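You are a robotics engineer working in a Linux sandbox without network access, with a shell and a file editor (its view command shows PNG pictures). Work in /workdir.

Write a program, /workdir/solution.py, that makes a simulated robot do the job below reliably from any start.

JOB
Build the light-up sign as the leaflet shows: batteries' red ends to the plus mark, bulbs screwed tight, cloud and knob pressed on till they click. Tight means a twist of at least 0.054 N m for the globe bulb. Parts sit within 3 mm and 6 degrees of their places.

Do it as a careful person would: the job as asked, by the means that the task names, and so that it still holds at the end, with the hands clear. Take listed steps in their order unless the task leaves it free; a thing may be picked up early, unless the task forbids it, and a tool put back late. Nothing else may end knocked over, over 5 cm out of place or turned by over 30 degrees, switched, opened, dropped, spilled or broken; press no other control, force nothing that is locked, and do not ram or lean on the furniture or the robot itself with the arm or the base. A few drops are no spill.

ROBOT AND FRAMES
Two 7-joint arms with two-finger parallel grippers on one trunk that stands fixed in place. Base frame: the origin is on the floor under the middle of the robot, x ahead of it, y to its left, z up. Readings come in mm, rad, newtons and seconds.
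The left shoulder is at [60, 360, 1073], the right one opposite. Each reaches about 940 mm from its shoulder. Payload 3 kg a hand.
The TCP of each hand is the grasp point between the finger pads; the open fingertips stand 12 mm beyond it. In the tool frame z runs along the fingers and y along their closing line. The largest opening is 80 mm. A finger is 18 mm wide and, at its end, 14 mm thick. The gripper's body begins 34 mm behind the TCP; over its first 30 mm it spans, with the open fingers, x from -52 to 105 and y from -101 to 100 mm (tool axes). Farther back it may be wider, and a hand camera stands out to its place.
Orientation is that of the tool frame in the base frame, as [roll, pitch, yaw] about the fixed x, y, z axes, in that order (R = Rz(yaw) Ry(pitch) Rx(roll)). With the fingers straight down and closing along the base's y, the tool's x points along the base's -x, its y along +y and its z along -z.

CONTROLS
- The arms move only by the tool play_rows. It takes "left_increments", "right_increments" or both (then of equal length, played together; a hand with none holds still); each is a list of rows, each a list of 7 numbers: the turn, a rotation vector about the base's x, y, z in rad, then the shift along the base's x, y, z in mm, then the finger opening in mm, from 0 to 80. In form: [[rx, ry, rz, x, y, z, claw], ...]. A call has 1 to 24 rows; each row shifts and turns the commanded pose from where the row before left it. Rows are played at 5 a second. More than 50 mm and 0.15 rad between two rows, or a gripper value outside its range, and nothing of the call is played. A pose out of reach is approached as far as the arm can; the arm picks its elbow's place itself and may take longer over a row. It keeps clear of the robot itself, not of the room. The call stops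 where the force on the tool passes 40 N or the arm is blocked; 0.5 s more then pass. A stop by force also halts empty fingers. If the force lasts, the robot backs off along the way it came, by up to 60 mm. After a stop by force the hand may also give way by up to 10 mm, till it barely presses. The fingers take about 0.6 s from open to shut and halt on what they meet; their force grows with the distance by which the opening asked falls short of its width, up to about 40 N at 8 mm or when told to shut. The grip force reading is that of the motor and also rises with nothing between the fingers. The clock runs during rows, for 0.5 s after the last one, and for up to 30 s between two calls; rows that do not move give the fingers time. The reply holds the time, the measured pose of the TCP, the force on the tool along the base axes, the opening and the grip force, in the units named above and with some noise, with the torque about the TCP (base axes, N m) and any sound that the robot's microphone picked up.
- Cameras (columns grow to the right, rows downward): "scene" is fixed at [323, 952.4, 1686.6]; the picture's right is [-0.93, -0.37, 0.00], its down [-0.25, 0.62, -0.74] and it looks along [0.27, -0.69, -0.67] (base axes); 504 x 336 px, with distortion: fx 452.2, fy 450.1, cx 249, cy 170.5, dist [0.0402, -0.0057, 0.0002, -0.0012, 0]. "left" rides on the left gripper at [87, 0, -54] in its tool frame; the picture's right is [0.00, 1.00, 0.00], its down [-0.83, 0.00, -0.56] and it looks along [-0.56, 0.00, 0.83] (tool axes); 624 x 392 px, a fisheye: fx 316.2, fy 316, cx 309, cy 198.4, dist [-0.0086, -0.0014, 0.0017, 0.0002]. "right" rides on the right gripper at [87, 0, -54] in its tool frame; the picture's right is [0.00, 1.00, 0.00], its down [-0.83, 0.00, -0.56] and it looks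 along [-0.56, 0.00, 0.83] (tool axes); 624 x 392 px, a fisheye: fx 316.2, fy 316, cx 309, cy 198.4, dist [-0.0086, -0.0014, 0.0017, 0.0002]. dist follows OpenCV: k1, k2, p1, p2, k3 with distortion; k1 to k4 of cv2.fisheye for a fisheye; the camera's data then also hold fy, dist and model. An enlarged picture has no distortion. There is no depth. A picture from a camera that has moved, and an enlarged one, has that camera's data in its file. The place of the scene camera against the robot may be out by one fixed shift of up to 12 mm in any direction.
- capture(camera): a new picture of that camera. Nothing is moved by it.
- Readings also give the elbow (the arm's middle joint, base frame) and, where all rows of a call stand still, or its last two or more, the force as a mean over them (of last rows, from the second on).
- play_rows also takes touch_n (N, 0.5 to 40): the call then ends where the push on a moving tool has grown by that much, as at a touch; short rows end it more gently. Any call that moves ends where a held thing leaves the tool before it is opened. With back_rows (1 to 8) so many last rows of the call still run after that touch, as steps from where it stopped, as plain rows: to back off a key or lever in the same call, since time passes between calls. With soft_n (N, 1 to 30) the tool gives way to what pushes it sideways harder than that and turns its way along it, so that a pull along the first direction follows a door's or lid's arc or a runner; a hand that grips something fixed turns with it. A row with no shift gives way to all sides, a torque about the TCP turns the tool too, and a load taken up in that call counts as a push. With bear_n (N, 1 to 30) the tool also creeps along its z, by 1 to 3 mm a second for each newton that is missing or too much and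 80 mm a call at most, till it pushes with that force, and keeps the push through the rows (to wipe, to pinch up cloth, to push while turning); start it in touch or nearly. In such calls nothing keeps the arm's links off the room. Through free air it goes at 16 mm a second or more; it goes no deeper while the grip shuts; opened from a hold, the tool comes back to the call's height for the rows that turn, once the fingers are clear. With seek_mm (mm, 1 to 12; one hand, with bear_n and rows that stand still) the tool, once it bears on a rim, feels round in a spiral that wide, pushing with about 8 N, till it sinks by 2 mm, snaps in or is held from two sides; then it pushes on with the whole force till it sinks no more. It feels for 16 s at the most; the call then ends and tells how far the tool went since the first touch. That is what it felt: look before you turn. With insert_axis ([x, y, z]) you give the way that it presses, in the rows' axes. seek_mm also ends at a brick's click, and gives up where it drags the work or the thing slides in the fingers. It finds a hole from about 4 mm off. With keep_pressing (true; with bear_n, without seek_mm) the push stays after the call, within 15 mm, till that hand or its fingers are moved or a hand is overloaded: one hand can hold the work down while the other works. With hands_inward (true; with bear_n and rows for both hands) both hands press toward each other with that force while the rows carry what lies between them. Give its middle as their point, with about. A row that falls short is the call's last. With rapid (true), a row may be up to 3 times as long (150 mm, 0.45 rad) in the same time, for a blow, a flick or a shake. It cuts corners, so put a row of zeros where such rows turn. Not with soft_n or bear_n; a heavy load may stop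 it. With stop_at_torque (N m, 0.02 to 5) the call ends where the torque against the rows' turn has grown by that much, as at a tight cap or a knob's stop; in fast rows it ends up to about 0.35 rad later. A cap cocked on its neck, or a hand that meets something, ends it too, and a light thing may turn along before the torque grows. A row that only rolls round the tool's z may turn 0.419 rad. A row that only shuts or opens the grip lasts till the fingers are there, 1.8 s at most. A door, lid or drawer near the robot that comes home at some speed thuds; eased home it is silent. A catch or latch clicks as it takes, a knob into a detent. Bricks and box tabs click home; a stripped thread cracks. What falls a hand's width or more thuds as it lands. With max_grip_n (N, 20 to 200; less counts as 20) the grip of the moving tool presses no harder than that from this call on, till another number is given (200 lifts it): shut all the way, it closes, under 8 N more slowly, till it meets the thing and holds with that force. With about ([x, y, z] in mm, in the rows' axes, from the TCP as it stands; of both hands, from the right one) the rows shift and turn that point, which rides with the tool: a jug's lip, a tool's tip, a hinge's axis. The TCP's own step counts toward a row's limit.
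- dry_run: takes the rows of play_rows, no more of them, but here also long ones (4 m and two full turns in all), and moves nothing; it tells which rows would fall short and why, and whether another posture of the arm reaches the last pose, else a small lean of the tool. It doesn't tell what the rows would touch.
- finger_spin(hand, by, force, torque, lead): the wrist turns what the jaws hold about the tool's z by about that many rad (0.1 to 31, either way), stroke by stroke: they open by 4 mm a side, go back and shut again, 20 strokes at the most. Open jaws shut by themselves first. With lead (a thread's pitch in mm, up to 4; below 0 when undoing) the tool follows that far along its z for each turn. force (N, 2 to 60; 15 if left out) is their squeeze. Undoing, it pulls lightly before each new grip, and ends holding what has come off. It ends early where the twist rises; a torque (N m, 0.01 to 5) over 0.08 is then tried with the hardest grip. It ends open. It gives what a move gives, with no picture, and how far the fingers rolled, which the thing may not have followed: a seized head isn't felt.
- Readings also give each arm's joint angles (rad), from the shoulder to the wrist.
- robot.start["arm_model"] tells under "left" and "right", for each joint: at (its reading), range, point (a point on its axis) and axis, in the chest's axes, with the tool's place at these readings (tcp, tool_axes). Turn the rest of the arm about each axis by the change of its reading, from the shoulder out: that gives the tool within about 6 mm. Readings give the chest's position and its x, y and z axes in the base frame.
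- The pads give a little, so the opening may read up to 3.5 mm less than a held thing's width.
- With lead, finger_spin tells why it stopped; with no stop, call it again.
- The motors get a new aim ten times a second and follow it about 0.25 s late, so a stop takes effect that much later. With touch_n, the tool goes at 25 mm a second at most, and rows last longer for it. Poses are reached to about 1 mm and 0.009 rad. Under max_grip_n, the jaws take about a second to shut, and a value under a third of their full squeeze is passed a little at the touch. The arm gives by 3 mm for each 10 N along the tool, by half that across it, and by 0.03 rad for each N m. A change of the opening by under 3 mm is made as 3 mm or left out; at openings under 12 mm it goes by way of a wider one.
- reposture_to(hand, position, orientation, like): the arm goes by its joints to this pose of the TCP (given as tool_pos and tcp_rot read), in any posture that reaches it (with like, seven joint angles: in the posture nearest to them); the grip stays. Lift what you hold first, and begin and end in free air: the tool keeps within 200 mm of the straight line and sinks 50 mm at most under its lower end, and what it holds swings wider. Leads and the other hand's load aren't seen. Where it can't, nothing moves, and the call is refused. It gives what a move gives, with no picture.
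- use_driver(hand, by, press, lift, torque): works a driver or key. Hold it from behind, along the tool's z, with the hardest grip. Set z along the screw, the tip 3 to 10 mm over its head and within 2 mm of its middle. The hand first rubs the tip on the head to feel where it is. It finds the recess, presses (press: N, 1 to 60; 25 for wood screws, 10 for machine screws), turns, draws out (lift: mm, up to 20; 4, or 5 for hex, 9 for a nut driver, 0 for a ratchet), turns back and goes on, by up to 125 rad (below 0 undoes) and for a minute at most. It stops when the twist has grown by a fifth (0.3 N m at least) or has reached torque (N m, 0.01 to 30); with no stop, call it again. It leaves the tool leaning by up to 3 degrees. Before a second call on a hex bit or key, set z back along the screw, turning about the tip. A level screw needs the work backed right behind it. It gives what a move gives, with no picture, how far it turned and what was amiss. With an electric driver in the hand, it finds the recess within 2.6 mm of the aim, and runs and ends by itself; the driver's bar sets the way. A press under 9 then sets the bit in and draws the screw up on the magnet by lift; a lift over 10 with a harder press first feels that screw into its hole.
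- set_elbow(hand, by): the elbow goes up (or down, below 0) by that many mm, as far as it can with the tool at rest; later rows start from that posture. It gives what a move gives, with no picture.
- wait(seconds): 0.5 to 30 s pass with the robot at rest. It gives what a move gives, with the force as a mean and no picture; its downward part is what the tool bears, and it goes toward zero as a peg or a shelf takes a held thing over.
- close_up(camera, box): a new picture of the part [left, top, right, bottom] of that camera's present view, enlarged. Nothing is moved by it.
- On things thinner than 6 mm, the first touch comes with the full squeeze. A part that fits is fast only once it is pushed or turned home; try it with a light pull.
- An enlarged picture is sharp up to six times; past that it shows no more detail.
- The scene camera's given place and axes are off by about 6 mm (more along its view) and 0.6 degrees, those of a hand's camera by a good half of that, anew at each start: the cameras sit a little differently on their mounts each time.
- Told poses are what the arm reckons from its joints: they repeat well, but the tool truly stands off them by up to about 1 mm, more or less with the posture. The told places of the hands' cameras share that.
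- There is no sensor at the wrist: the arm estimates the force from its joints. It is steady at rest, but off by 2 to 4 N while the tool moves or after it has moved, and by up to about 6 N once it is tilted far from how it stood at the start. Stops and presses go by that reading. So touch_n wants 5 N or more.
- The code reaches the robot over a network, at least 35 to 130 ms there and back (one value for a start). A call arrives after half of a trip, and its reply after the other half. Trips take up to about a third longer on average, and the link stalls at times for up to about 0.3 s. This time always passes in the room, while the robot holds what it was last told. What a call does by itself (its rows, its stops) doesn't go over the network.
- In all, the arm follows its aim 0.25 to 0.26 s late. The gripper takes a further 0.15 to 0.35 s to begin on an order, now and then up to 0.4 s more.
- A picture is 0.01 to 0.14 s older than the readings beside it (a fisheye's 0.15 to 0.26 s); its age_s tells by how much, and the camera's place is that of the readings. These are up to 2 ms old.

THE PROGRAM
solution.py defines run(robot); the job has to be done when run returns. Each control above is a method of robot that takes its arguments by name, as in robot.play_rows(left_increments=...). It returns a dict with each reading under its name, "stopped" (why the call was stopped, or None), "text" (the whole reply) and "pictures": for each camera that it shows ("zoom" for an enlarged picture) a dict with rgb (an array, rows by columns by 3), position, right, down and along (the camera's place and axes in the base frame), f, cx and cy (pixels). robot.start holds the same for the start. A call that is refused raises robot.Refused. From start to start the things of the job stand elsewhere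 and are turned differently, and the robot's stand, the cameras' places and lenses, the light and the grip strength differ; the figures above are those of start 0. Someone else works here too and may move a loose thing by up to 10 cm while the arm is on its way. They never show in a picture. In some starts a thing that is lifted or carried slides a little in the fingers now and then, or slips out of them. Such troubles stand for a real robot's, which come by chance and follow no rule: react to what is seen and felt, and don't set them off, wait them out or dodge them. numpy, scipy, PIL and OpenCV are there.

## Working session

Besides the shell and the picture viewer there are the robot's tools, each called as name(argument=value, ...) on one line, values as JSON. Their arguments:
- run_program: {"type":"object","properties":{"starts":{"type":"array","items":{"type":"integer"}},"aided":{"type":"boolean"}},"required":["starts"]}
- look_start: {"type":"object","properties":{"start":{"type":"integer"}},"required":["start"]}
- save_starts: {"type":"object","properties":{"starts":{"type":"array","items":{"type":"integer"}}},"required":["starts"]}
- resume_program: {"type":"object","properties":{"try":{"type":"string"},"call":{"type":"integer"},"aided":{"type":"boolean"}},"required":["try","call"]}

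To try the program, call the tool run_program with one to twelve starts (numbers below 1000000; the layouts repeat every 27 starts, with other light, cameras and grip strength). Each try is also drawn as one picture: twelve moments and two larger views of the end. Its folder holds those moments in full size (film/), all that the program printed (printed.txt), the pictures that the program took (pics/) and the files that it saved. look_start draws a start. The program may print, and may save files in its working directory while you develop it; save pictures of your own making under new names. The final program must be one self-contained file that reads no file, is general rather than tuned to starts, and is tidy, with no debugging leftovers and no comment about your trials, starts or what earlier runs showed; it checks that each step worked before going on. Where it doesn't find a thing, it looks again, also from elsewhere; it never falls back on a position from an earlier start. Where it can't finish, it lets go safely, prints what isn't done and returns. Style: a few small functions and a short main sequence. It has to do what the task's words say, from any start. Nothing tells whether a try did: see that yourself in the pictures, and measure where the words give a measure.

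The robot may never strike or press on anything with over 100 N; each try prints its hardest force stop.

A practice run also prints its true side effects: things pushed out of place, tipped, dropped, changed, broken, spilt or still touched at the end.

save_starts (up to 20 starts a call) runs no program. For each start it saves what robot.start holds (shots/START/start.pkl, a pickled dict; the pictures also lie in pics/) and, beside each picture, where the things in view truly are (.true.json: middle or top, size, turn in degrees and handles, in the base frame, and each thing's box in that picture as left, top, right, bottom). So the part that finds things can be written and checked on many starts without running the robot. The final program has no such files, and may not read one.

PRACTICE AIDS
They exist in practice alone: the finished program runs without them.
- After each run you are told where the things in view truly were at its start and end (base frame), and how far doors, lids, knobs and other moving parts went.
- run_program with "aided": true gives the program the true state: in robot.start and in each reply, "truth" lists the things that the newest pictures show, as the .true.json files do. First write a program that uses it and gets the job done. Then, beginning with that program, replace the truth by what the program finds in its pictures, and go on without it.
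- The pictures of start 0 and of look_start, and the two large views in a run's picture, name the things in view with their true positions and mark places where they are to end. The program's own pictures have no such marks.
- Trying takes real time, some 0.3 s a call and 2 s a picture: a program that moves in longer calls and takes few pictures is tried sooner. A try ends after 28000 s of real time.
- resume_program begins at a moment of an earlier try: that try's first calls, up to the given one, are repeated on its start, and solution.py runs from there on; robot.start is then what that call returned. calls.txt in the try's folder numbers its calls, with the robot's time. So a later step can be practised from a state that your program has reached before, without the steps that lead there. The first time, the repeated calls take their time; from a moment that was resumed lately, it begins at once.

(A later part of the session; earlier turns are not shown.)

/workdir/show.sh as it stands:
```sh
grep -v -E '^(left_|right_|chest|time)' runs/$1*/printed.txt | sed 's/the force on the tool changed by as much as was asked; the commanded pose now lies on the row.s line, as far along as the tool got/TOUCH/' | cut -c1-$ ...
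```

```bash
cd /workdir && cat src/f_steps.py src/z_debug.py
```

```text
# ---------------------------------------------------------------- fitting the parts

FINGER = 16
SLACK = 6           # the room between each open finger and the part


def choose_grasp(bench, step, pose):
    """The grasp that suits both where the part lies and its seat, and the seat as turned for that grasp."""
    arm, board = bench.arm, bench.poses[BOARD]
    points = edge_points(bench, [step.part, REST] if step.part is CELL else [step.part, HOLDER])[0]
    spins = range(0, 360, 30) if step.part.period == 1 else [0]
    if 1 < step.part.period < 360:
        spins = [yaw_of(inverse(board @ step.seat) @ alike(board @ step.seat, pose, step.part))]
    seats = [step.seat @ turn(z=spin) for spin in spins]

    def cost(grasp, seat):
        room = clearance(points, pose @ grasp, [9, step.width / 2 + SLACK + FINGER]).min()
        return arm.strain(pose @ grasp) + arm.strain(board @ seat @ grasp) + 2 * max(5 - room, 0)
    return min(product(step.grasps, seats), key=lambda pair: cost(*pair))


def look_at_hold(arm, part, hold):
    return arm.look(place_of(arm.pose @ hold), 2.6 * np.abs(part.outline).max() + 30)


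def pick(bench, step, pose):
    """Takes the part up; gives its pose in the hand and its seat."""
    arm, part = bench.arm, step.part
    grasp, seat = choose_grasp(bench, step, pose)
    arm.claw = step.width + 2 * SLACK
    travel(bench, arm, bench.over(pose @ grasp))
    pose = sight(arm, part, pose)
    if arm.feel(pose @ grasp) > 2.5:
        raise Trouble('the fingers do not get down by the %s' % part.name)
    arm.grip(0)
    hold = inverse(arm.pose) @ pose
    seen, share = fit(look_at_hold(arm, part, hold), part.shape, pose, [2, 2, 0, 0, 0, 3 * (part.period > 1)])
    if abs(arm.opening - step.width + 1) > 3.5 or share < 0.4:
        raise Trouble('the %s is not well in the fingers' % part.name)
    return inverse(arm.pose) @ seen, seat


def check_hold(arm, step, hold):
    """The part's pose in the hand as it is now."""
    if arm.opening < step.width / 2:
        raise Trouble('the %s slipped out of the fingers' % step.part.name)
    view, pose = look_at_hold(arm, step.part, hold), arm.pose @ hold
    slack = [3, 1, 3, 2, 6, 3 * (step.part.period > 1)]
    seen, share = fit(view, step.part.shape, pose, slack, 4, arm.pose[:3, :3])
    if share < 0.4:
        raise Trouble('the %s has turned in the fingers' % step.part.name)
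    way, ray = place_of(seen) - place_of(pose), place_of(pose) - view.eye
    if np.linalg.norm(np.cross(way, ray)) < 0.7 * np.linalg.norm(ray) and gap(seen, pose) < 2 and twist(seen, pose) < 3:
        return hold
    return inverse(arm.pose) @ seen


def insert(bench, step, hold, seat):
    """Lowers the held part into its seat and lets go of it."""
    arm = bench.arm
    for _ in range(3):
        travel(bench, arm, bench.over(bench.poses[BOARD] @ seat @ inverse(hold), 20))
        hold = check_hold(arm, step, hold)
        board = sight_board(bench, arm.look(place_of(bench.poses[BOARD] @ seat), 150))
        goal = above(board @ seat, step.rest) @ inverse(hold)
        arm.feel(above(goal, step.entry + 3))
        arm.centre(goal)
        if arm.feel(goal, 1) > step.entry / 2:
            arm.play([STILL] * 3, bear_n=8, seek_mm=3, insert_axis=[0, 0, -1])
        if arm.pose[2, 3] - goal[2, 3] < step.entry / 2:
            arm.grip(step.width + 5)
            return
    raise Trouble('the %s does not go into its place' % step.part.name)


def offset_at_seat(bench, step, height):
    """How far the part lies, as seen from above, from being height mm over its seat."""
    arm, part = bench.arm, step.part
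    travel(bench, arm, bench.over(arm.pose, 10))
    view = arm.look(place_of(bench.poses[BOARD] @ step.seat), max(130, 2.4 * np.abs(part.outline).max()))
    goal = above(sight_board(bench, view) @ step.seat, height)
    pose, share = fit(view, part.shape, goal, [3, 3, 0, 0, 0, 4 * (part.period > 1)], 4)
    return gap(pose, goal) + twist(pose, goal) / 4 if share > 0.45 else np.inf


def upright(bench, step, height):
    """An upright pose of the hand over the part's seat, along the board."""
    seat = above(bench.poses[BOARD] @ step.seat, height)
    return min(seat, seat @ turn(z=180), key=bench.arm.strain)


def press(bench, step, clicks):
    """Presses the part with the shut fingertips, harder and harder, till it clicks."""
    arm, top = bench.arm, upright(bench, step, step.top + 12.5)
    arm.claw = 0
    travel(bench, arm, bench.over(top))
    arm.feel(above(top, step.rest + 3))
    if arm.pose[2, 3] > top[2, 3] + step.rest + 5:
        raise Trouble('the %s stands too high' % step.part.name)
    for force in (12, 18, 24, 30, 30):
        if arm.clicks == clicks:
            arm.play([STILL] * 8, bear_n=force, soft_n=3)
    if arm.clicks == clicks:
        arm.feel(above(arm.pose, -8), 1, 12)
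    if arm.clicks == clicks:
        raise Trouble('the %s does not click' % step.part.name)


def screw(bench, step):
    """Turns a bulb that stands in its socket until it is tight."""
    arm, seat = bench.arm, place_of(bench.poses[BOARD] @ step.seat)
    grasp = flat(*seat + [0, 0, step.rest + 3], arm.bearing(shift(*seat)) + 20)
    arm.claw = step.width + 10
    travel(bench, arm, bench.over(grasp))
    if arm.feel(grasp) > 2.5:
        raise Trouble('the fingers do not get down by the bulb')
    arm.centre(grasp)
    for torque in (0.07, 0.15):
        arm.call('finger_spin', hand=arm.side, by=25, force=15, torque=torque, lead=2)
        arm.claw = arm.opening
    if 'twist' not in arm.reply['text'] or offset_at_seat(bench, step, 0) > 1.3:
        raise Trouble('the bulb is not tight')


def find(bench, step):
    """Gets the part and its seat within reach; gives the part's pose."""
    part = step.part
    survey(bench, BOARD, HOLDER if part is BULB else part)
    later = STEPS[STEPS.index(step):]
    bring_seats(bench, later if part is BULB else [s for s in later if s.part is part])
    if part is not BULB:
        return bench.poses[part]
    if not any(s.part is BULB for s in bench.placed):
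        bring_bulbs(bench)
    bulbs = sorted((bench.poses[HOLDER] @ hole for hole in HOLES), key=lambda bulb: bulb[0, 3])
    return bulbs[sum(s.part is BULB for s in bench.placed)]


def fit_part(bench, step):
    clicks = bench.arm.clicks
    if step not in bench.placed:
        hold, seat = pick(bench, step, find(bench, step))
        insert(bench, step, hold, seat)
        bench.placed.append(step)
        if offset_at_seat(bench, step, step.rest) > 2.2:
            bench.placed.remove(step)
            raise Trouble('the %s does not sit in its place' % step.part.name)
    if step.top:
        press(bench, step, clicks)
    if step.part is BULB:
        screw(bench, step)


def prepare(bench):
    travel(bench, bench.helper, PARKS['right'])
    survey(bench, BOARD)
    calibrate(bench)


def persist(bench, action, *arguments):
    """Tries an action a few times; tells whether it worked."""
    for _ in range(3):
        try:
            action(bench, *arguments)
            return True
        except Trouble as trouble:
            print('trouble:', trouble)
    return False


def run(robot):
    bench = Bench(robot)
    persist(bench, prepare)
    for step in STEPS:
        if not persist(bench, fit_part, step):
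            print('not done:', step.part.name)
            break
    for part in (HOLDER, BOARD):
        persist(bench, slide_back, part)
    travel(bench, bench.arm, PARKS['left'])


# ---- dev logging
import pickle, sys, time, traceback
np.set_printoptions(precision=2, suppress=True, linewidth=200)
def pp(p): return '(%.1f %.1f %.1f | %.1f %.1f %.1f)'%(*place_of(p), *rotvec_of(turn(z=-yaw_of(p))@p)[:2], yaw_of(p))
def extra(rep):
    t=' / '.join(l[:300] for l in rep['text'].split('\n') if not l.startswith(('left_', 'right_', 'chest', 'time', 'left joints', 'right joints','stops so far')))
    return t.replace("the force on the tool changed by as much as was asked; the commanded pose now lies on the row's line, as far along as the tool got",'TOUCH')
def caller():
    names=[f.name for f in traceback.extract_stack()[:-2] if not f.name.startswith('<') and f.name not in ('persist','run','w','play','call','note')]
    return '>'.join(names[-3:])
NOW=[0]; COUNT=[0]; LAST=[None,None]
_note=Arm.note
def note(self,reply):
    _note(self,reply); NOW[0]=reply['time']; e=extra(reply)
    if e and reply['time']>0: print('   %.1f %s %s F%s op %.1f: %s'%(reply['time'],caller(),pp(self.pose),np.array(reply[self.side+'_force']),self.opening,e))
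Arm.note=note
def flush():
    if LAST[0] is not None: cv2.imwrite(LAST[1][0]+'.jpg',LAST[1][1],[1,88])
_look=Arm.look
def look(self,*a):
    flush(); v=_look(self,*a); COUNT[0]+=1
    v.name='%03d_%s'%(COUNT[0],caller().split('>')[-1] if 'look_at' not in caller() else 'hold'); v.hand=self.pose
    LAST[:]=v,(v.name,v.picture['rgb'][:,:,::-1].copy())
    pic=dict(v.picture); pic['rgb']=cv2.imencode('.png',pic['rgb'])[1]
    pickle.dump(dict(pic=pic,mount=self.mount,hand=self.pose),open(v.name+'.pkl','wb'))
    return v
Arm.look=look
_fit=fit
def fit(view,shape,pose,*a):
    p,q=_fit(view,shape,pose,*a); c=caller()
    if 'spot' not in c or q>0.6:
        if view is LAST[0]:
            for u in view.project(apply(p,outline_in(view,shape,p)[0])):
                if abs(u).max()<2000: cv2.circle(LAST[1][1],(int(u[0]*16),int(u[1]*16)),10 if 'spot' not in c else 4,(255,0,255),-1,cv2.LINE_AA,4)
    if 'spot' not in c and 'survey' not in c:
        A=flat(*place_of(pose),yaw_of(view.hand))
        print('  ',view.name,c,'%.2f'%q,pp(p),'d',pp(inverse(A)@p@inverse(pose)@A))
    return p,q
def wrapf(name,show):
    f=globals()[name]
    def w(*a,**k):
        t=time.process_time(); r=f(*a,**k); print('%.1f %s'%(NOW[0],name),show(r,*a),'[%.1fs]'%(time.process_time()-t)); return r
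    globals()[name]=w
wrapf('survey',lambda r,b,*a:' '.join('%s(%.0f %.0f %.0f)'%(k.name.split()[-1],*place_of(p)[:2],yaw_of(p)) for k,p in b.poses.items() if k in b.loose()))
wrapf('calibrate',lambda r,b:(b.arm.mount,b.table))
wrapf('best_stand',lambda r,b,p,c,*a:'%s %s -> %s cost %.1f'%(p.name,pp(b.poses[p]),pp(r),c(r)))
wrapf('choose_grasp',lambda r,b,s,p:'%s %s roll %.0f short %.0f'%(s.part.name,pp(p@r[0]),b.arm.roll(p@r[0]),b.arm.shortfall(p@r[0]))+' seat %s short %.0f'%(pp(b.poses[BOARD]@r[1]@r[0]),b.arm.shortfall(b.poses[BOARD]@r[1]@r[0])))
wrapf('pick',lambda r,b,s,p:'%s hold %s op %.1f'%(s.part.name,pp(r[0]),b.arm.opening))
wrapf('check_hold',lambda r,a,s,h:'kept' if r is h else 'SLID '+pp(inverse(h)@r))
wrapf('insert',lambda r,b,s,h,seat:'%s at %s'%(s.part.name,pp(inverse(b.poses[BOARD]@seat)@b.arm.pose@h)))
wrapf('offset_at_seat',lambda r,*a:'%.2f'%r)
wrapf('press',lambda r,b,s,c:'z %.1f F %s'%(b.arm.pose[2,3]-b.table-s.seat[2,3]-s.top,b.arm.reply['left_force']))
_run=run
def run(robot):
    try: _run(robot)
    finally: flush()
```

run_program(starts=[2])

```text
start 2: the program ran to its end; ended at 1081 s after 463 calls; force stops 0; side effects: none; picture: runs/012_start2/film.png
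truly, at the start (base frame, mm): sign board middle [766.0, 85.0, 757.0], turned -89.0 degrees; large star middle [795.0, 355.0, 751.0], turned -92.0 degrees; crescent moon middle [637.0, 379.0, 745.0], turned -107.0 degrees; globe bulb middle [581.0, -136.0, 767.0], turned -90.0 degrees; globe bulb middle [636.0, -136.0, 767.0], turned -90.0 degrees; globe bulb middle [691.0, -136.0, 767.0], turned -90.0 degrees; globe bulb middle [746.0, -137.0, 767.0], turned -90.0 degrees; globe bulb middle [801.0, -137.0, 767.0], turned -90.0 degrees; small battery middle [578.0, 75.0, 751.0], turned -87.0 degrees; small battery middle [620.0, 77.0, 751.0], turned -87.0 degrees; cloud cover middle [599.0, 206.0, 747.0], turned -76.0 degrees; dimmer knob middle [584.0, 20.0, 748.0], turned -54.0 degrees; bulb holder middle [691.0, -136.0, 749.0], turned -90.0 degrees; battery rest middle [599.0, 76.0, 744.0], turned -87.0 degrees
truly, at the end (base frame, mm): sign board middle [760.0, 89.0, 757.0], turned -88.0 degrees; large star middle [760.0, 149.0, 765.0], turned -88.0 degrees; crescent moon middle [814.0, 31.0, 759.0], turned -88.0 degrees; globe bulb middle [802.0, 150.0, 778.0], turned 124.0 degrees; globe bulb middle [766.0, 197.0, 778.0], turned 125.0 degrees; globe bulb middle [769.0, 102.0, 778.0], turned 122.0 degrees; globe bulb middle [711.0, 177.0, 778.0], turned 124.0 degrees; globe bulb middle [713.0, 118.0, 778.0], turned 122.0 degrees; cloud cover middle [713.0, 0.0, 777.0], turned -88.0 degrees; dimmer knob middle [816.0, -23.0, 766.0], turned -23.0 degrees
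 / strokes: 2 / stopped: the twist at the wrist rose to the torque asked for
   079_offset_at_seat screw>offset_at_seat>sight_board 0.64 (745.3 186.5 740.4 | 0.0 0.0 -94.1) d (-0.9 -0.3 0.0 | 0.0 0.0 0.2)
   079_offset_at_seat fit_part>screw>offset_at_seat 0.88 (700.9 219.4 784.4 | 0.0 0.0 -94.1) d (0.9 0.3 0.0 | 0.0 0.0 0.0)
964.0 offset_at_seat 0.98 [0.2s]
968.7 survey board(744 185 -94) holder(630 -35 89) rest(598 76 93) knob(584 18 -0) [0.4s]
968.7 choose_grasp knob (584.0 18.4 758.4 | 0.0 0.0 -90.3) roll -12 short 0 seat (788.3 68.8 775.7 | 0.0 0.0 -64.1) short 0 [0.0s]
   081_sight pick>sight>match 0.99 (584.7 19.9 740.4 | 0.0 0.0 1.8) d (-0.2 -0.5 0.0 | 0.0 0.0 1.8)
   082_hold _run_code>fit_part>pick 0.90 (585.3 19.9 740.4 | 0.0 0.0 -0.2) d (-0.0 0.6 0.0 | 0.0 0.0 -0.0)
979.1 pick knob hold (-0.3 0.0 -18.5 | 0.1 0.3 90.1) op 22.4 [0.2s]
   083_hold fit_part>insert>check_hold 0.89 (788.2 68.1 847.8 | 1.2 0.2 25.9) d (-0.2 0.1 -0.2 | -0.0 1.2 0.0)
983.8 check_hold kept [0.1s]
   084_insert fit_part>insert>sight_board 1.00 (745.9 186.6 740.4 | 0.0 0.0 -94.2) d (-0.6 -1.5 0.0 | 0.0 0.0 0.4)
   994.7 insert>feel>move (790.2 70.0 785.4 | 0.1 -0.1 -64.2) F[-0.4 -0.4  1.6] op 22.4: stopped in row 9 (left hand): TOUCH
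998.4 insert knob at (-0.2 -0.1 1.3 | -0.1 -0.3 0.0) [0.3s]
   085_offset_at_seat fit_part>offset_at_seat>sight_board 1.00 (746.5 186.2 740.4 | 0.0 0.0 -94.2) d (-1.4 -0.4 0.0 | 0.0 0.0 0.1)
   085_offset_at_seat _run_code>fit_part>offset_at_seat 0.97 (789.7 70.2 758.9 | 0.0 0.0 -94.2) d (-0.6 -0.0 0.0 | 0.0 0.0 -0.0)
1001.7 offset_at_seat 0.58 [0.2s]
   1013.8 _run_code>fit_part>press (789.9 70.1 786.7 | 0.3 -0.2 -94.1) F[-3.4 -0.8 24.4] op 0.0: heard: snap
1013.8 press z 12.0 F [-3.4, -0.8, 24.4] [0.0s]
1019.1 survey board(745 186 -94) holder(631 -35 89) rest(599 76 93) [0.4s]
1019.1 best_stand bulb holder (630.6 -35.1 740.4 | 0.0 0.0 89.1) -> (690.8 -136.1 740.4 | 0.0 0.0 89.1) cost 0.2 [0.0s]
   087_sight slide>sight>match 0.91 (623.6 -34.0 740.4 | 0.0 0.0 89.2) d (-1.1 1.1 0.0 | 0.0 0.0 -0.7)
1050.9 survey board(745 185 -94) holder(690 -136 89) rest(599 76 93) [0.4s]
1053.1 survey board(745 185 -94) holder(690 -136 89) rest(599 76 93) [0.3s]
1053.1 best_stand board (744.8 185.4 740.4 | 0.0 0.0 -94.1) -> (760.0 86.3 740.4 | 0.0 0.0 -88.5) cost 0.3 [0.0s]
   090_slide slide_back>slide>sight_board 0.84 (745.6 186.3 740.4 | 0.0 0.0 -94.1) d (0.6 0.9 0.0 | 0.0 0.0 0.3)
1077.3 survey board(760 87 -88) holder(691 -136 89) rest(599 76 93) [0.4s]
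```

View /workdir/runs/012_start2/film.png

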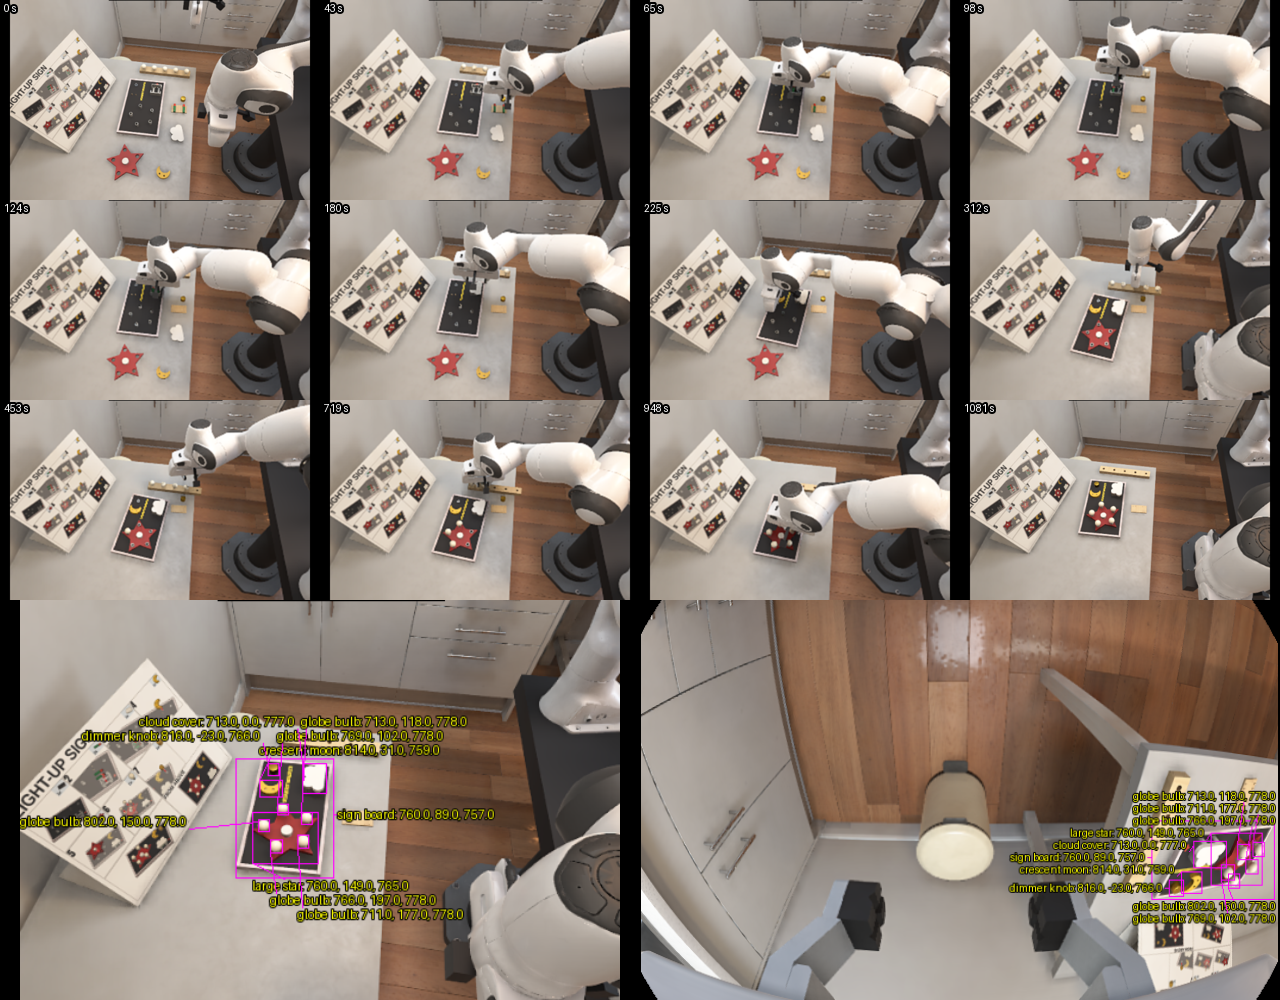

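```bash
cd /workdir && sh show.sh 012 260 | head -150
```

```text
5.5 survey board(764 82 -89) holder(690 -141 90) rest(596 73 93) star(785 354 53) cloud(596 203 -76) moon(632 370 -105) knob(583 15 -0) battery(618 74 -87) [6.7s]
   002_calibrate _run_code>prepare>calibrate 1.00 (764.2 83.4 741.4 | 0.0 0.0 -88.8) d (-1.2 -0.6 1.4 | 0.0 0.0 -0.1)
   003_calibrate _run_code>prepare>calibrate 1.00 (764.2 83.0 740.3 | 0.0 0.0 -88.8) d (0.2 0.5 0.3 | 0.0 0.0 -0.1)
   004_calibrate _run_code>prepare>calibrate 0.99 (764.3 88.2 741.6 | 0.0 0.0 -88.9) d (0.3 -1.2 1.6 | 0.0 0.0 -0.1)
   005_calibrate _run_code>prepare>calibrate 1.00 (768.9 87.8 742.5 | 0.0 0.0 -88.9) d (1.1 0.7 2.5 | 0.0 0.0 -0.1)
   006_calibrate _run_code>prepare>calibrate 1.00 (769.6 88.0 741.5 | 0.0 0.0 -88.9) d (0.4 0.4 1.5 | 0.0 0.0 -0.1)
28.6 calibrate (array([ 2.65,  1.37,  2.48, -0.05, -0.13,  0.32]), np.float64(740.38591570494)) [0.8s]
35.0 survey board(765 84 -89) holder(691 -138 89) rest(598 75 93) star(788 355 52) cloud(598 205 -76) moon(636 373 -104) knob(584 18 -0) battery(577 75 -87) [5.2s]
35.0 choose_grasp battery (577.2 74.7 760.3 | 0.0 0.0 -87.1) roll -13 short 0 seat (728.9 -4.6 772.7 | 0.0 0.0 -89.2) short 0 [0.0s]
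   008_sight pick>sight>match 0.98 (577.9 74.7 750.8 | 0.0 0.0 -86.8) d (-0.1 -0.4 0.0 | 0.0 0.0 -1.8)
   009_hold _run_code>fit_part>pick 0.85 (578.5 74.2 750.8 | 0.0 0.0 -86.9) d (0.5 0.6 0.0 | 0.0 0.0 -0.1)
50.0 pick battery hold (0.4 0.0 -8.5 | 0.2 0.0 -0.2) op 9.2 [0.5s]
   010_hold fit_part>insert>check_hold 0.86 (728.9 -5.2 855.8 | -0.0 -0.7 -88.6) d (1.0 0.1 -1.1 | -0.1 -0.8 0.2)
54.5 check_hold kept [0.1s]
   011_insert fit_part>insert>sight_board 0.88 (766.7 85.1 740.4 | 0.0 0.0 -89.2) d (-1.2 -0.1 0.0 | 0.0 0.0 -0.0)
64.9 insert battery at (0.6 0.0 5.4 | 0.1 0.1 -0.2) [0.4s]
   012_offset_at_seat fit_part>offset_at_seat>sight_board 0.82 (766.8 84.9 740.4 | 0.0 0.0 -89.3) d (-1.3 0.1 0.0 | 0.0 0.0 -0.1)
   012_offset_at_seat _run_code>fit_part>offset_at_seat 0.84 (730.4 -3.7 768.7 | 0.0 0.0 -89.6) d (0.2 0.4 0.0 | 0.0 0.0 -0.3)
68.2 offset_at_seat 0.47 [0.3s]
   76.0 _run_code>fit_part>press (730.5 -4.1 780.6 | 0.1 0.1 -89.1) F[-2.   0.8  8.4] op 0.0: heard: snap
76.0 press z 12.2 F [-2.0, 0.8, 8.4] [0.0s]
81.5 survey board(765 84 -89) holder(690 -138 89) rest(598 76 93) star(788 355 52) cloud(598 205 -76) moon(635 371 -104) knob(584 18 -0) battery(620 77 -87) [2.3s]
81.5 choose_grasp battery (619.8 77.0 760.3 | 0.0 0.0 -87.0) roll -15 short 0 seat (704.3 -4.7 772.7 | 0.0 0.0 -89.2) short 0 [0.0s]
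   014_sight pick>sight>match 0.98 (620.6 77.3 750.8 | 0.0 0.0 -86.7) d (-0.4 -0.4 0.0 | 0.0 0.0 -1.7)
   015_hold _run_code>fit_part>pick 0.90 (620.6 76.6 750.8 | 0.0 0.0 -86.7) d (0.8 -0.0 0.0 | 0.0 0.0 -0.0)
93.7 pick battery hold (0.5 0.1 -10.5 | -0.1 0.2 0.3) op 9.0 [0.5s]
   016_hold fit_part>insert>check_hold 0.81 (704.1 -5.8 854.0 | -0.2 -1.2 -89.2) d (1.0 0.0 -0.8 | -0.4 -1.2 -0.3)
97.8 check_hold kept [0.1s]
   017_insert fit_part>insert>sight_board 0.89 (767.0 85.0 740.4 | 0.0 0.0 -89.4) d (-0.7 0.3 0.0 | 0.0 0.0 -0.2)
   109.5 insert>feel>move (705.2 -2.5 783.9 | -0.2 -0.2 -89.7) F[-0.9 -1.4  1. ] op 9.0: stopped in row 14 (left hand): TOUCH
112.6 insert battery at (-0.6 0.2 5.9 | 0.2 -0.0 -0.2) [0.4s]
   018_offset_at_seat fit_part>offset_at_seat>sight_board 0.85 (767.1 86.2 740.4 | 0.0 0.0 -89.2) d (-1.2 0.1 0.0 | 0.0 0.0 -0.0)
   018_offset_at_seat _run_code>fit_part>offset_at_seat 0.84 (706.5 -3.1 768.7 | 0.0 0.0 -89.6) d (0.5 0.5 -0.0 | 0.0 0.0 -0.3)
115.8 offset_at_seat 0.74 [0.3s]
   125.9 _run_code>fit_part>press (708.0 -2.7 780.6 | 0.1 0.2 -89.2) F[-3.4  2.8 17.9] op 0.0: heard: snap
125.9 press z 12.2 F [-3.4, 2.8, 17.9] [0.0s]
131.3 survey board(766 85 -89) holder(691 -138 89) rest(599 76 93) star(789 355 52) cloud(598 205 -76) moon(635 371 -104) knob(584 19 -0) [1.2s]
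131.3 choose_grasp cloud (596.6 208.1 757.4 | 0.0 0.0 -76.0) roll -15 short 0 seat (716.3 -0.1 787.7 | 0.0 0.0 -89.3) short 0 [0.0s]
   020_sight pick>sight>match 0.99 (598.9 206.0 740.4 | 0.0 0.0 -76.2) d (0.0 -0.6 0.0 | 0.0 0.0 -1.6)
   021_hold _run_code>fit_part>pick 0.81 (599.1 205.9 740.4 | 0.0 0.0 -76.3) d (0.1 0.1 0.0 | 0.0 0.0 -0.1)
142.7 pick cloud hold (4.1 1.4 -17.3 | -0.4 -0.1 0.1) op 50.2 [0.5s]
   022_hold fit_part>insert>check_hold 0.77 (716.7 -3.6 848.5 | -0.1 -0.0 -89.1) d (0.3 -0.0 -0.1 | -0.2 -0.0 0.0)
147.8 check_hold kept [0.1s]
   023_insert fit_part>insert>sight_board 0.76 (767.3 86.1 740.4 | 0.0 0.0 -89.2) d (-1.1 -0.3 0.0 | 0.0 0.0 0.0)
155.5 insert cloud at (-0.4 0.3 1.1 | -0.3 -0.1 0.1) [0.4s]
   024_offset_at_seat fit_part>offset_at_seat>sight_board 0.70 (767.3 85.6 740.4 | 0.0 0.0 -89.5) d (2.1 1.5 0.0 | 0.0 0.0 0.0)
   024_offset_at_seat _run_code>fit_part>offset_at_seat 0.89 (718.8 -2.5 771.6 | 0.0 0.0 -89.0) d (-0.3 0.8 0.0 | 0.0 0.0 0.6)
158.5 offset_at_seat 1.00 [0.2s]
   170.2 _run_code>fit_part>press (718.8 -3.2 796.5 | 0.2 -0.0 -90.0) F[-2.9  0.8 23.6] op 0.0: heard: snap
170.2 press z 11.8 F [-2.9, 0.8, 23.6] [0.0s]
175.7 survey board(766 85 -89) holder(691 -138 89) rest(599 76 93) star(788 355 52) moon(635 371 -105) knob(584 18 -0) [0.5s]
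175.7 best_stand board (766.0 84.7 740.4 | 0.0 0.0 -89.2) -> (742.0 124.7 740.4 | 0.0 0.0 -94.2) cost 1.8 [0.1s]
   026_slide bring_seats>slide>sight_board 0.90 (767.0 85.9 740.4 | 0.0 0.0 -89.2) d (0.3 1.0 0.0 | 0.0 0.0 -0.3)
197.1 survey board(744 123 -96) holder(691 -138 89) rest(599 76 93) star(789 355 52) moon(635 371 -103) knob(585 19 -0) [1.1s]
197.1 choose_grasp moon (638.3 384.9 757.4 | 0.0 0.0 -13.0) roll 30 short 0 seat (790.8 65.5 771.4 | 0.0 0.0 -5.7) short 0 [0.0s]
   028_sight pick>sight>match 0.97 (635.9 373.1 740.4 | 0.0 0.0 -107.2) d (-0.5 0.4 0.0 | 0.0 0.0 -1.1)
   029_hold _run_code>fit_part>pick 0.77 (636.4 373.4 740.4 | 0.0 0.0 -106.9) d (0.3 0.5 0.0 | 0.0 0.0 0.4)
207.5 pick moon hold (0.3 -13.7 -18.0 | 0.2 0.1 -89.8) op 23.1 [0.3s]
   030_hold fit_part>insert>check_hold 0.80 (790.2 51.9 843.2 | 0.9 -0.1 -94.2) d (1.0 -0.1 -3.4 | -0.1 -0.7 1.8)
212.9 check_hold SLID (0.1 1.0 -3.4 | 0.7 -0.1 1.8) [0.1s]
   031_insert fit_part>insert>sight_board 0.96 (745.8 123.9 740.4 | 0.0 0.0 -95.9) d (0.1 -0.2 0.0 | 0.0 0.0 -0.1)
226.1 insert moon at (0.6 -1.4 3.2 | -0.7 0.2 -1.4) [0.3s]
   032_offset_at_seat fit_part>offset_at_seat>sight_board 0.89 (745.3 124.1 740.4 | 0.0 0.0 -95.9) d (-0.7 1.5 0.0 | 0.0 0.0 -0.2)
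   032_offset_at_seat _run_code>fit_part>offset_at_seat 0.82 (790.0 52.9 754.4 | 0.0 0.0 -96.6) d (-0.1 -0.1 0.0 | 0.0 0.0 -0.7)
229.4 offset_at_seat 0.34 [0.2s]
232.8 survey board(744 123 -96) holder(690 -138 89) rest(599 76 93) star(788 355 52) knob(584 18 -0) [1.0s]
232.8 choose_grasp star (788.2 354.8 762.9 | 0.0 0.0 -37.8) roll 8 short 0 seat (743.8 182.9 776.9 | 0.0 0.0 -41.8) short 0 [0.0s]
   034_sight pick>sight>match 0.96 (788.2 355.2 740.4 | 0.0 0.0 52.3) d (-0.2 0.3 0.0 | 0.0 0.0 0.8)
   035_hold _run_code>fit_part>pick 0.69 (787.9 354.7 740.4 | 0.0 0.0 52.2) d (0.1 -0.5 0.0 | 0.0 0.0 -0.1)
243.1 pick star hold (-0.5 0.0 -22.3 | -0.1 0.4 89.9) op 24.3 [0.3s]
   036_hold fit_part>insert>check_hold 0.68 (743.1 183.0 844.1 | 0.1 0.3 48.3) d (-0.5 -0.6 -0.1 | -0.4 0.4 -0.3)
247.6 check_hold SLID (-0.6 0.5 -0.1 | 0.4 0.4 -0.3) [0.1s]
   037_insert fit_part>insert>sight_board 0.42 (744.9 123.7 740.4 | 0.0 0.0 -95.8) d (0.0 -0.5 0.0 | 0.0 0.0 -0.4)
258.5 insert star at (0.2 -0.7 0.1 | -0.4 -0.2 0.5) [0.3s]
   038_offset_at_seat fit_part>offset_at_seat>sight_board 0.93 (744.7 123.8 740.4 | 0.0 0.0 -95.9) d (-0.3 -0.0 0.0 | 0.0 0.0 -0.4)
   038_offset_at_seat _run_code>fit_part>offset_at_seat 0.66 (745.0 183.7 754.4 | 0.0 0.0 -95.4) d (0.4 -0.3 0.0 | 0.0 0.0 0.5)
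261.8 offset_at_seat 0.60 [0.2s]
264.9 survey board(744 122 -96) holder(691 -138 89) rest(599 75 93) knob(584 18 -0) [0.4s]
264.9 best_stand board (743.9 122.2 740.4 | 0.0 0.0 -95.8) -> (749.9 182.2 740.4 | 0.0 0.0 -95.8) cost 0.0 [0.2s]
   040_slide bring_seats>slide>sight_board 0.79 (744.8 123.4 740.4 | 0.0 0.0 -95.7) d (1.7 1.1 0.0 | 0.0 0.0 0.3)
287.1 survey board(752 182 -97) holder(690 -138 89) rest(598 76 93) knob(584 18 -0) [0.4s]
287.1 best_stand bulb holder (690.3 -138.0 740.4 | 0.0 0.0 89.3) -> (630.3 -38.0 740.4 | 0.0 0.0 89.3) cost 0.0 [0.1s]
   042_sight slide>sight>match 0.93 (688.4 -136.6 740.4 | 0.0 0.0 89.4) d (1.1 1.4 0.0 | 0.0 0.0 -0.5)
320.9 survey board(752 182 -97) holder(621 -35 89) rest(599 76 93) knob(584 18 -0) [1.9s]
320.9 choose_grasp bulb (510.8 -33.7 776.9 | 0.0 0.0 -75.9) roll 10 short 0 seat (802.6 236.6 788.4 | 0.0 0.0 -51.6) short 0 [0.1s]
   044_sight pick>sight>match 0.90 (521.6 -33.9 772.9 | 0.0 0.0 -0.1) d (-0.9 0.2 0.0 | 0.0 0.0 -0.1)
   045_hold _run_code>fit_part>pick 0.62 (521.1 -34.5 772.9 | 0.0 0.0 88.9) d (0.4 -0.6 -0.0 | 0.0 0.0 0.0)
331.5 pick bulb hold (0.0 -0.0 -3.7 | -0.0 -0.0 165.4) op 23.0 [0.3s]
   046_hold fit_part>insert>check_hold 0.76 (802.7 237.8 863.4 | 1.8 -5.6 113.5) d (-0.6 0.2 0.8 | -0.6 6.0 0.0)
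336.8 check_hold SLID (0.6 -0.0 0.8 | 2.1 -5.7 -0.0) [0.1s]
   047_insert fit_part>insert>sight_board 0.96 (753.0 183.2 740.4 | 0.0 0.0 -96.7) d (-0.1 -0.6 0.0 | 0.0 0.0 -0.1)
345.3 insert bulb at (-0.5 0.4 3.9 | -2.5 6.0 0.1) [0.3s]
   048_offset_at_seat fit_part>offset_at_seat>sight_board 0.96 (752.6 183.4 740.4 | 0.0 0.0 -96.4) d (-0.4 -0.2 0.0 | 0.0 0.0 -0.1)
   048_offset_at_seat _run_code>fit_part>offset_at_seat 0.79 (803.8 237.0 788.7 | 0.0 0.0 -96.4) d (1.3 -0.1 -0.0 | 0.0 0.0 -0.0)
348.5 offset_at_seat 1.32 [0.2s]
   427.5 _run_code>fit_part>screw (801.4 239.1 787.2 | -0.6 0.1 -101.1) F[-1.6 -1.2  0. ] op 36.2: fingers rolled: 15.307 / strokes: 7 / stopped: the twist at the wrist rose to the torque asked for
   439.9 _run_code>fit_part>screw (801.3 239.3 787.2 | -0.7 0.2 -112.9) F[-1.3 -0.8  0.2] op 36.4: fingers rolled: 0.035 / strokes: 2 / stopped: the twist at the wrist rose to the torque asked for
   049_offset_at_seat screw>offset_at_seat>sight_board 0.72 (751.2 183.8 740.4 | 0.0 0.0 -96.0) d (-0.5 -0.1 0.0 | 0.0 0.0 0.1)
   049_offset_at_seat fit_part>screw>offset_at_seat 0.86 (800.8 238.1 784.4 | 0.0 0.0 -96.0) d (0.9 0.0 0.0 | 0.0 0.0 -0.0)
443.2 offset_at_seat 0.91 [0.2s]
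448.0 survey board(751 183 -96) holder(622 -35 89) rest(599 76 93) knob(584 18 -0) [2.0s]
448.0 choose_grasp bulb (567.3 -34.6 776.9 | 0.0 0.0 -75.9) roll 7 short 0 seat (771.1 288.7 788.4 | 0.0 0.0 -50.9) short 0 [0.1s]
   051_sight pick>sight>match 0.91 (576.3 -33.7 772.9 | 0.0 0.0 0.1) d (-1.0 -0.4 0.0 | 0.0 0.0 0.1)
   052_hold _run_code>fit_part>pick 0.69 (576.8 -34.7 772.9 | 0.0 0.0 89.1) d (1.1 0.2 0.0 | 0.0 0.0 0.0)
458.7 pick bulb hold (1.2 -0.1 -4.4 | 0.1 -0.3 165.0) op 23.1 [0.4s]
   053_hold fit_part>insert>check_hold 0.78 (770.8 289.2 862.4 | 2.0 -6.1 114.2) d (-0.7 0.4 0.5 | -0.4 6.3 -0.0)
464.0 check_hold SLID (0.8 -0.2 0.5 | 2.0 -6.0 -0.0) [0.1s]
   054_insert fit_part>insert>sight_board 0.88 (751.3 184.0 740.4 | 0.0 0.0 -96.0) d (-0.4 -0.7 0.0 | 0.0 0.0 -0.2)
474.9 insert bulb at (-0.4 0.7 5.3 | -1.9 6.0 0.1) [0.3s]
   055_offset_at_seat fit_part>offset_at_seat>sight_board 0.87 (750.5 184.4 740.4 | 0.0 0.0 -95.5) d (0.2 0.8 0.0 | 0.0 0.0 0.1)
   055_offset_at_seat _run_code>fit_part>offset_at_seat 0.87 (771.1 289.4 788.7 | 0.0 0.0 -95.5) d (1.4 -0.1 0.0 | 0.0 0.0 0.0)
477.9 offset_at_seat 1.39 [0.2s]
   552.9 _run_code>fit_part>screw (769.8 291.2 786.9 | -0.2 -0.5 -97.5) F[-2.3 -1.1  0.5] op 37.2: fingers rolled: 14.853 / strokes: 7 / stopped: the twist at the wrist rose to the torque asked for
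   565.8 _run_code>fit_part>screw (769.9 291.9 786.8 | -0.3 -0.4 -110.5) F[-2.3 -0.8  0.2] op 36.2: fingers rolled: 0.035 / strokes: 2 / stopped: the twist at the wrist rose to the torque asked for
   056_offset_at_seat screw>offset_at_seat>sight_board 0.94 (750.4 184.9 740.4 | 0.0 0.0 -95.5) d (1.0 0.2 0.0 | 0.0 0.0 0.0)
   056_offset_at_seat fit_part>screw>offset_at_seat 0.88 (769.7 290.1 784.4 | 0.0 0.0 -95.5) d (1.0 -0.1 -0.0 | 0.0 0.0 0.0)
568.8 offset_at_seat 1.00 [0.2s]
573.4 survey board(750 184 -95) holder(620 -35 89) rest(599 76 93) knob(584 18 -0) [1.8s]
573.4 choose_grasp bulb (620.3 -35.3 776.9 | 0.0 0.0 -75.9) roll 4 short 0 seat (760.3 195.3 788.4 | 0.0 0.0 -50.4) short 0 [0.1s]
   058_sight pick>sight>match 0.91 (631.1 -34.8 772.9 | 0.0 0.0 -0.1) d (-1.7 0.4 0.0 | 0.0 0.0 -0.1)
   059_hold _run_code>fit_part>pick 0.58 (632.1 -35.7 772.9 | 0.0 0.0 88.9) d (1.2 0.8 0.0 | 0.0 0.0 -0.0)
583.9 pick bulb hold (1.7 0.5 -3.6 | -0.1 0.1 165.2) op 23.0 [0.3s]
   060_hold fit_part>insert>check_hold 0.78 (759.0 195.4 862.8 | 1.7 -6.8 114.5) d (-0.7 -0.4 0.8 | -0.2 6.9 0.0)
588.6 check_hold SLID (0.5 0.5 0.8 | 1.9 -6.6 -0.0) [0.1s]
   061_insert fit_part>insert>sight_board 0.67 (750.7 184.9 740.4 | 0.0 0.0 -95.5) d (-0.0 -0.7 0.0 | 0.0 0.0 0.2)
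600.5 insert bulb at (0.4 -0.1 4.1 | -1.9 6.8 0.4) [0.3s]
   062_offset_at_seat fit_part>offset_at_seat>sight_board 0.86 (750.0 185.9 740.4 | 0.0 0.0 -95.3) d (1.0 0.3 0.0 | 0.0 0.0 0.1)
   062_offset_at_seat _run_code>fit_part>offset_at_seat 0.75 (761.3 196.4 788.7 | 0.0 0.0 -95.3) d (1.2 -0.1 0.0 | 0.0 0.0 0.0)
603.8 offset_at_seat 1.19 [0.2s]
   680.8 _run_code>fit_part>screw (759.9 197.4 787.3 | -0.9 0.2 -107.8) F[-0.7 -0.6  0.1] op 36.2: fingers rolled: 15.289 / strokes: 7 / stopped: the twist at the wrist rose to the torque asked for
   693.2 _run_code>fit_part>screw (760.0 197.6 787.2 | -0.8 0.3 -117.2) F[-0.9 -0.4  1.1] op 36.6: fingers rolled: 0.035 / strokes: 2 / stopped: the twist at the wrist rose to the torque asked for
   063_offset_at_seat screw>offset_at_seat>sight_board 0.77 (749.4 185.8 740.4 | 0.0 0.0 -95.2) d (0.4 -0.5 0.0 | 0.0 0.0 -0.1)
   063_offset_at_seat fit_part>screw>offset_at_seat 0.86 (759.5 196.4 784.4 | 0.0 0.0 -95.2) d (1.0 0.0 0.0 | 0.0 0.0 -0.0)
696.3 offset_at_seat 1.00 [0.2s]
701.0 survey board(749 184 -95) holder(615 -35 89) rest(599 76 93) knob(585 18 -0) [1.6s]
701.0 choose_grasp bulb (669.8 -36.0 776.9 | 0.0 0.0 -75.9) roll 2 short 0 seat (710.7 277.8 788.4 | 0.0 0.0 -50.2) short 0 [0.1s]
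   065_sight pick>sight>match 0.00 (657.8 -24.1 772.9 | 0.0 0.0 0.0) d (0.4 1.2 0.0 | 0.0 0.0 0.0)
trouble: the bulb is not where it was
710.2 survey board(748 184 -95) holder(620 -35 89) rest(599 75 93) knob(584 18 -0) [1.7s]
710.2 choose_grasp bulb (675.4 -36.1 776.9 | 0.0 0.0 -75.9) roll 2 short 0 seat (710.3 277.7 788.4 | 0.0 0.0 -50.2) short 0 [0.1s]
   067_sight pick>sight>match 0.90 (687.1 -35.3 772.9 | 0.0 0.0 -0.1) d (-2.0 0.2 0.0 | 0.0 0.0 -0.1)
   068_hold _run_code>fit_part>pick 0.67 (687.5 -36.4 772.9 | 0.0 0.0 88.9) d (1.2 0.1 0.0 | 0.0 0.0 0.0)
720.7 pick bulb hold (1.1 0.2 -3.8 | -0.3 -0.1 165.0) op 23.0 [0.3s]
   069_hold fit_part>insert>check_hold 0.80 (709.2 279.2 861.9 | 1.6 -6.1 114.8) d (-1.3 0.1 0.7 | -0.2 6.2 -0.0)
725.7 check_hold SLID (1.3 0.3 0.7 | 1.8 -5.9 -0.0) [0.1s]
   070_insert fit_part>insert>sight_board 0.80 (749.1 185.6 740.4 | 0.0 0.0 -95.3) d (0.7 0.3 0.0 | 0.0 0.0 0.2)
736.0 insert bulb at (-1.5 -0.4 4.0 | -1.4 6.0 0.1) [0.2s]
   071_offset_at_seat fit_part>offset_at_seat>sight_board 0.77 (748.5 186.1 740.4 | 0.0 0.0 -95.0) d (0.4 -1.2 0.0 | 0.0 0.0 -0.2)
   071_offset_at_seat _run_code>fit_part>offset_at_seat 0.79 (710.7 278.3 788.7 | 0.0 0.0 -95.0) d (1.1 -0.1 0.0 | 0.0 0.0 -0.0)
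739.1 offset_at_seat 1.11 [0.2s]
```

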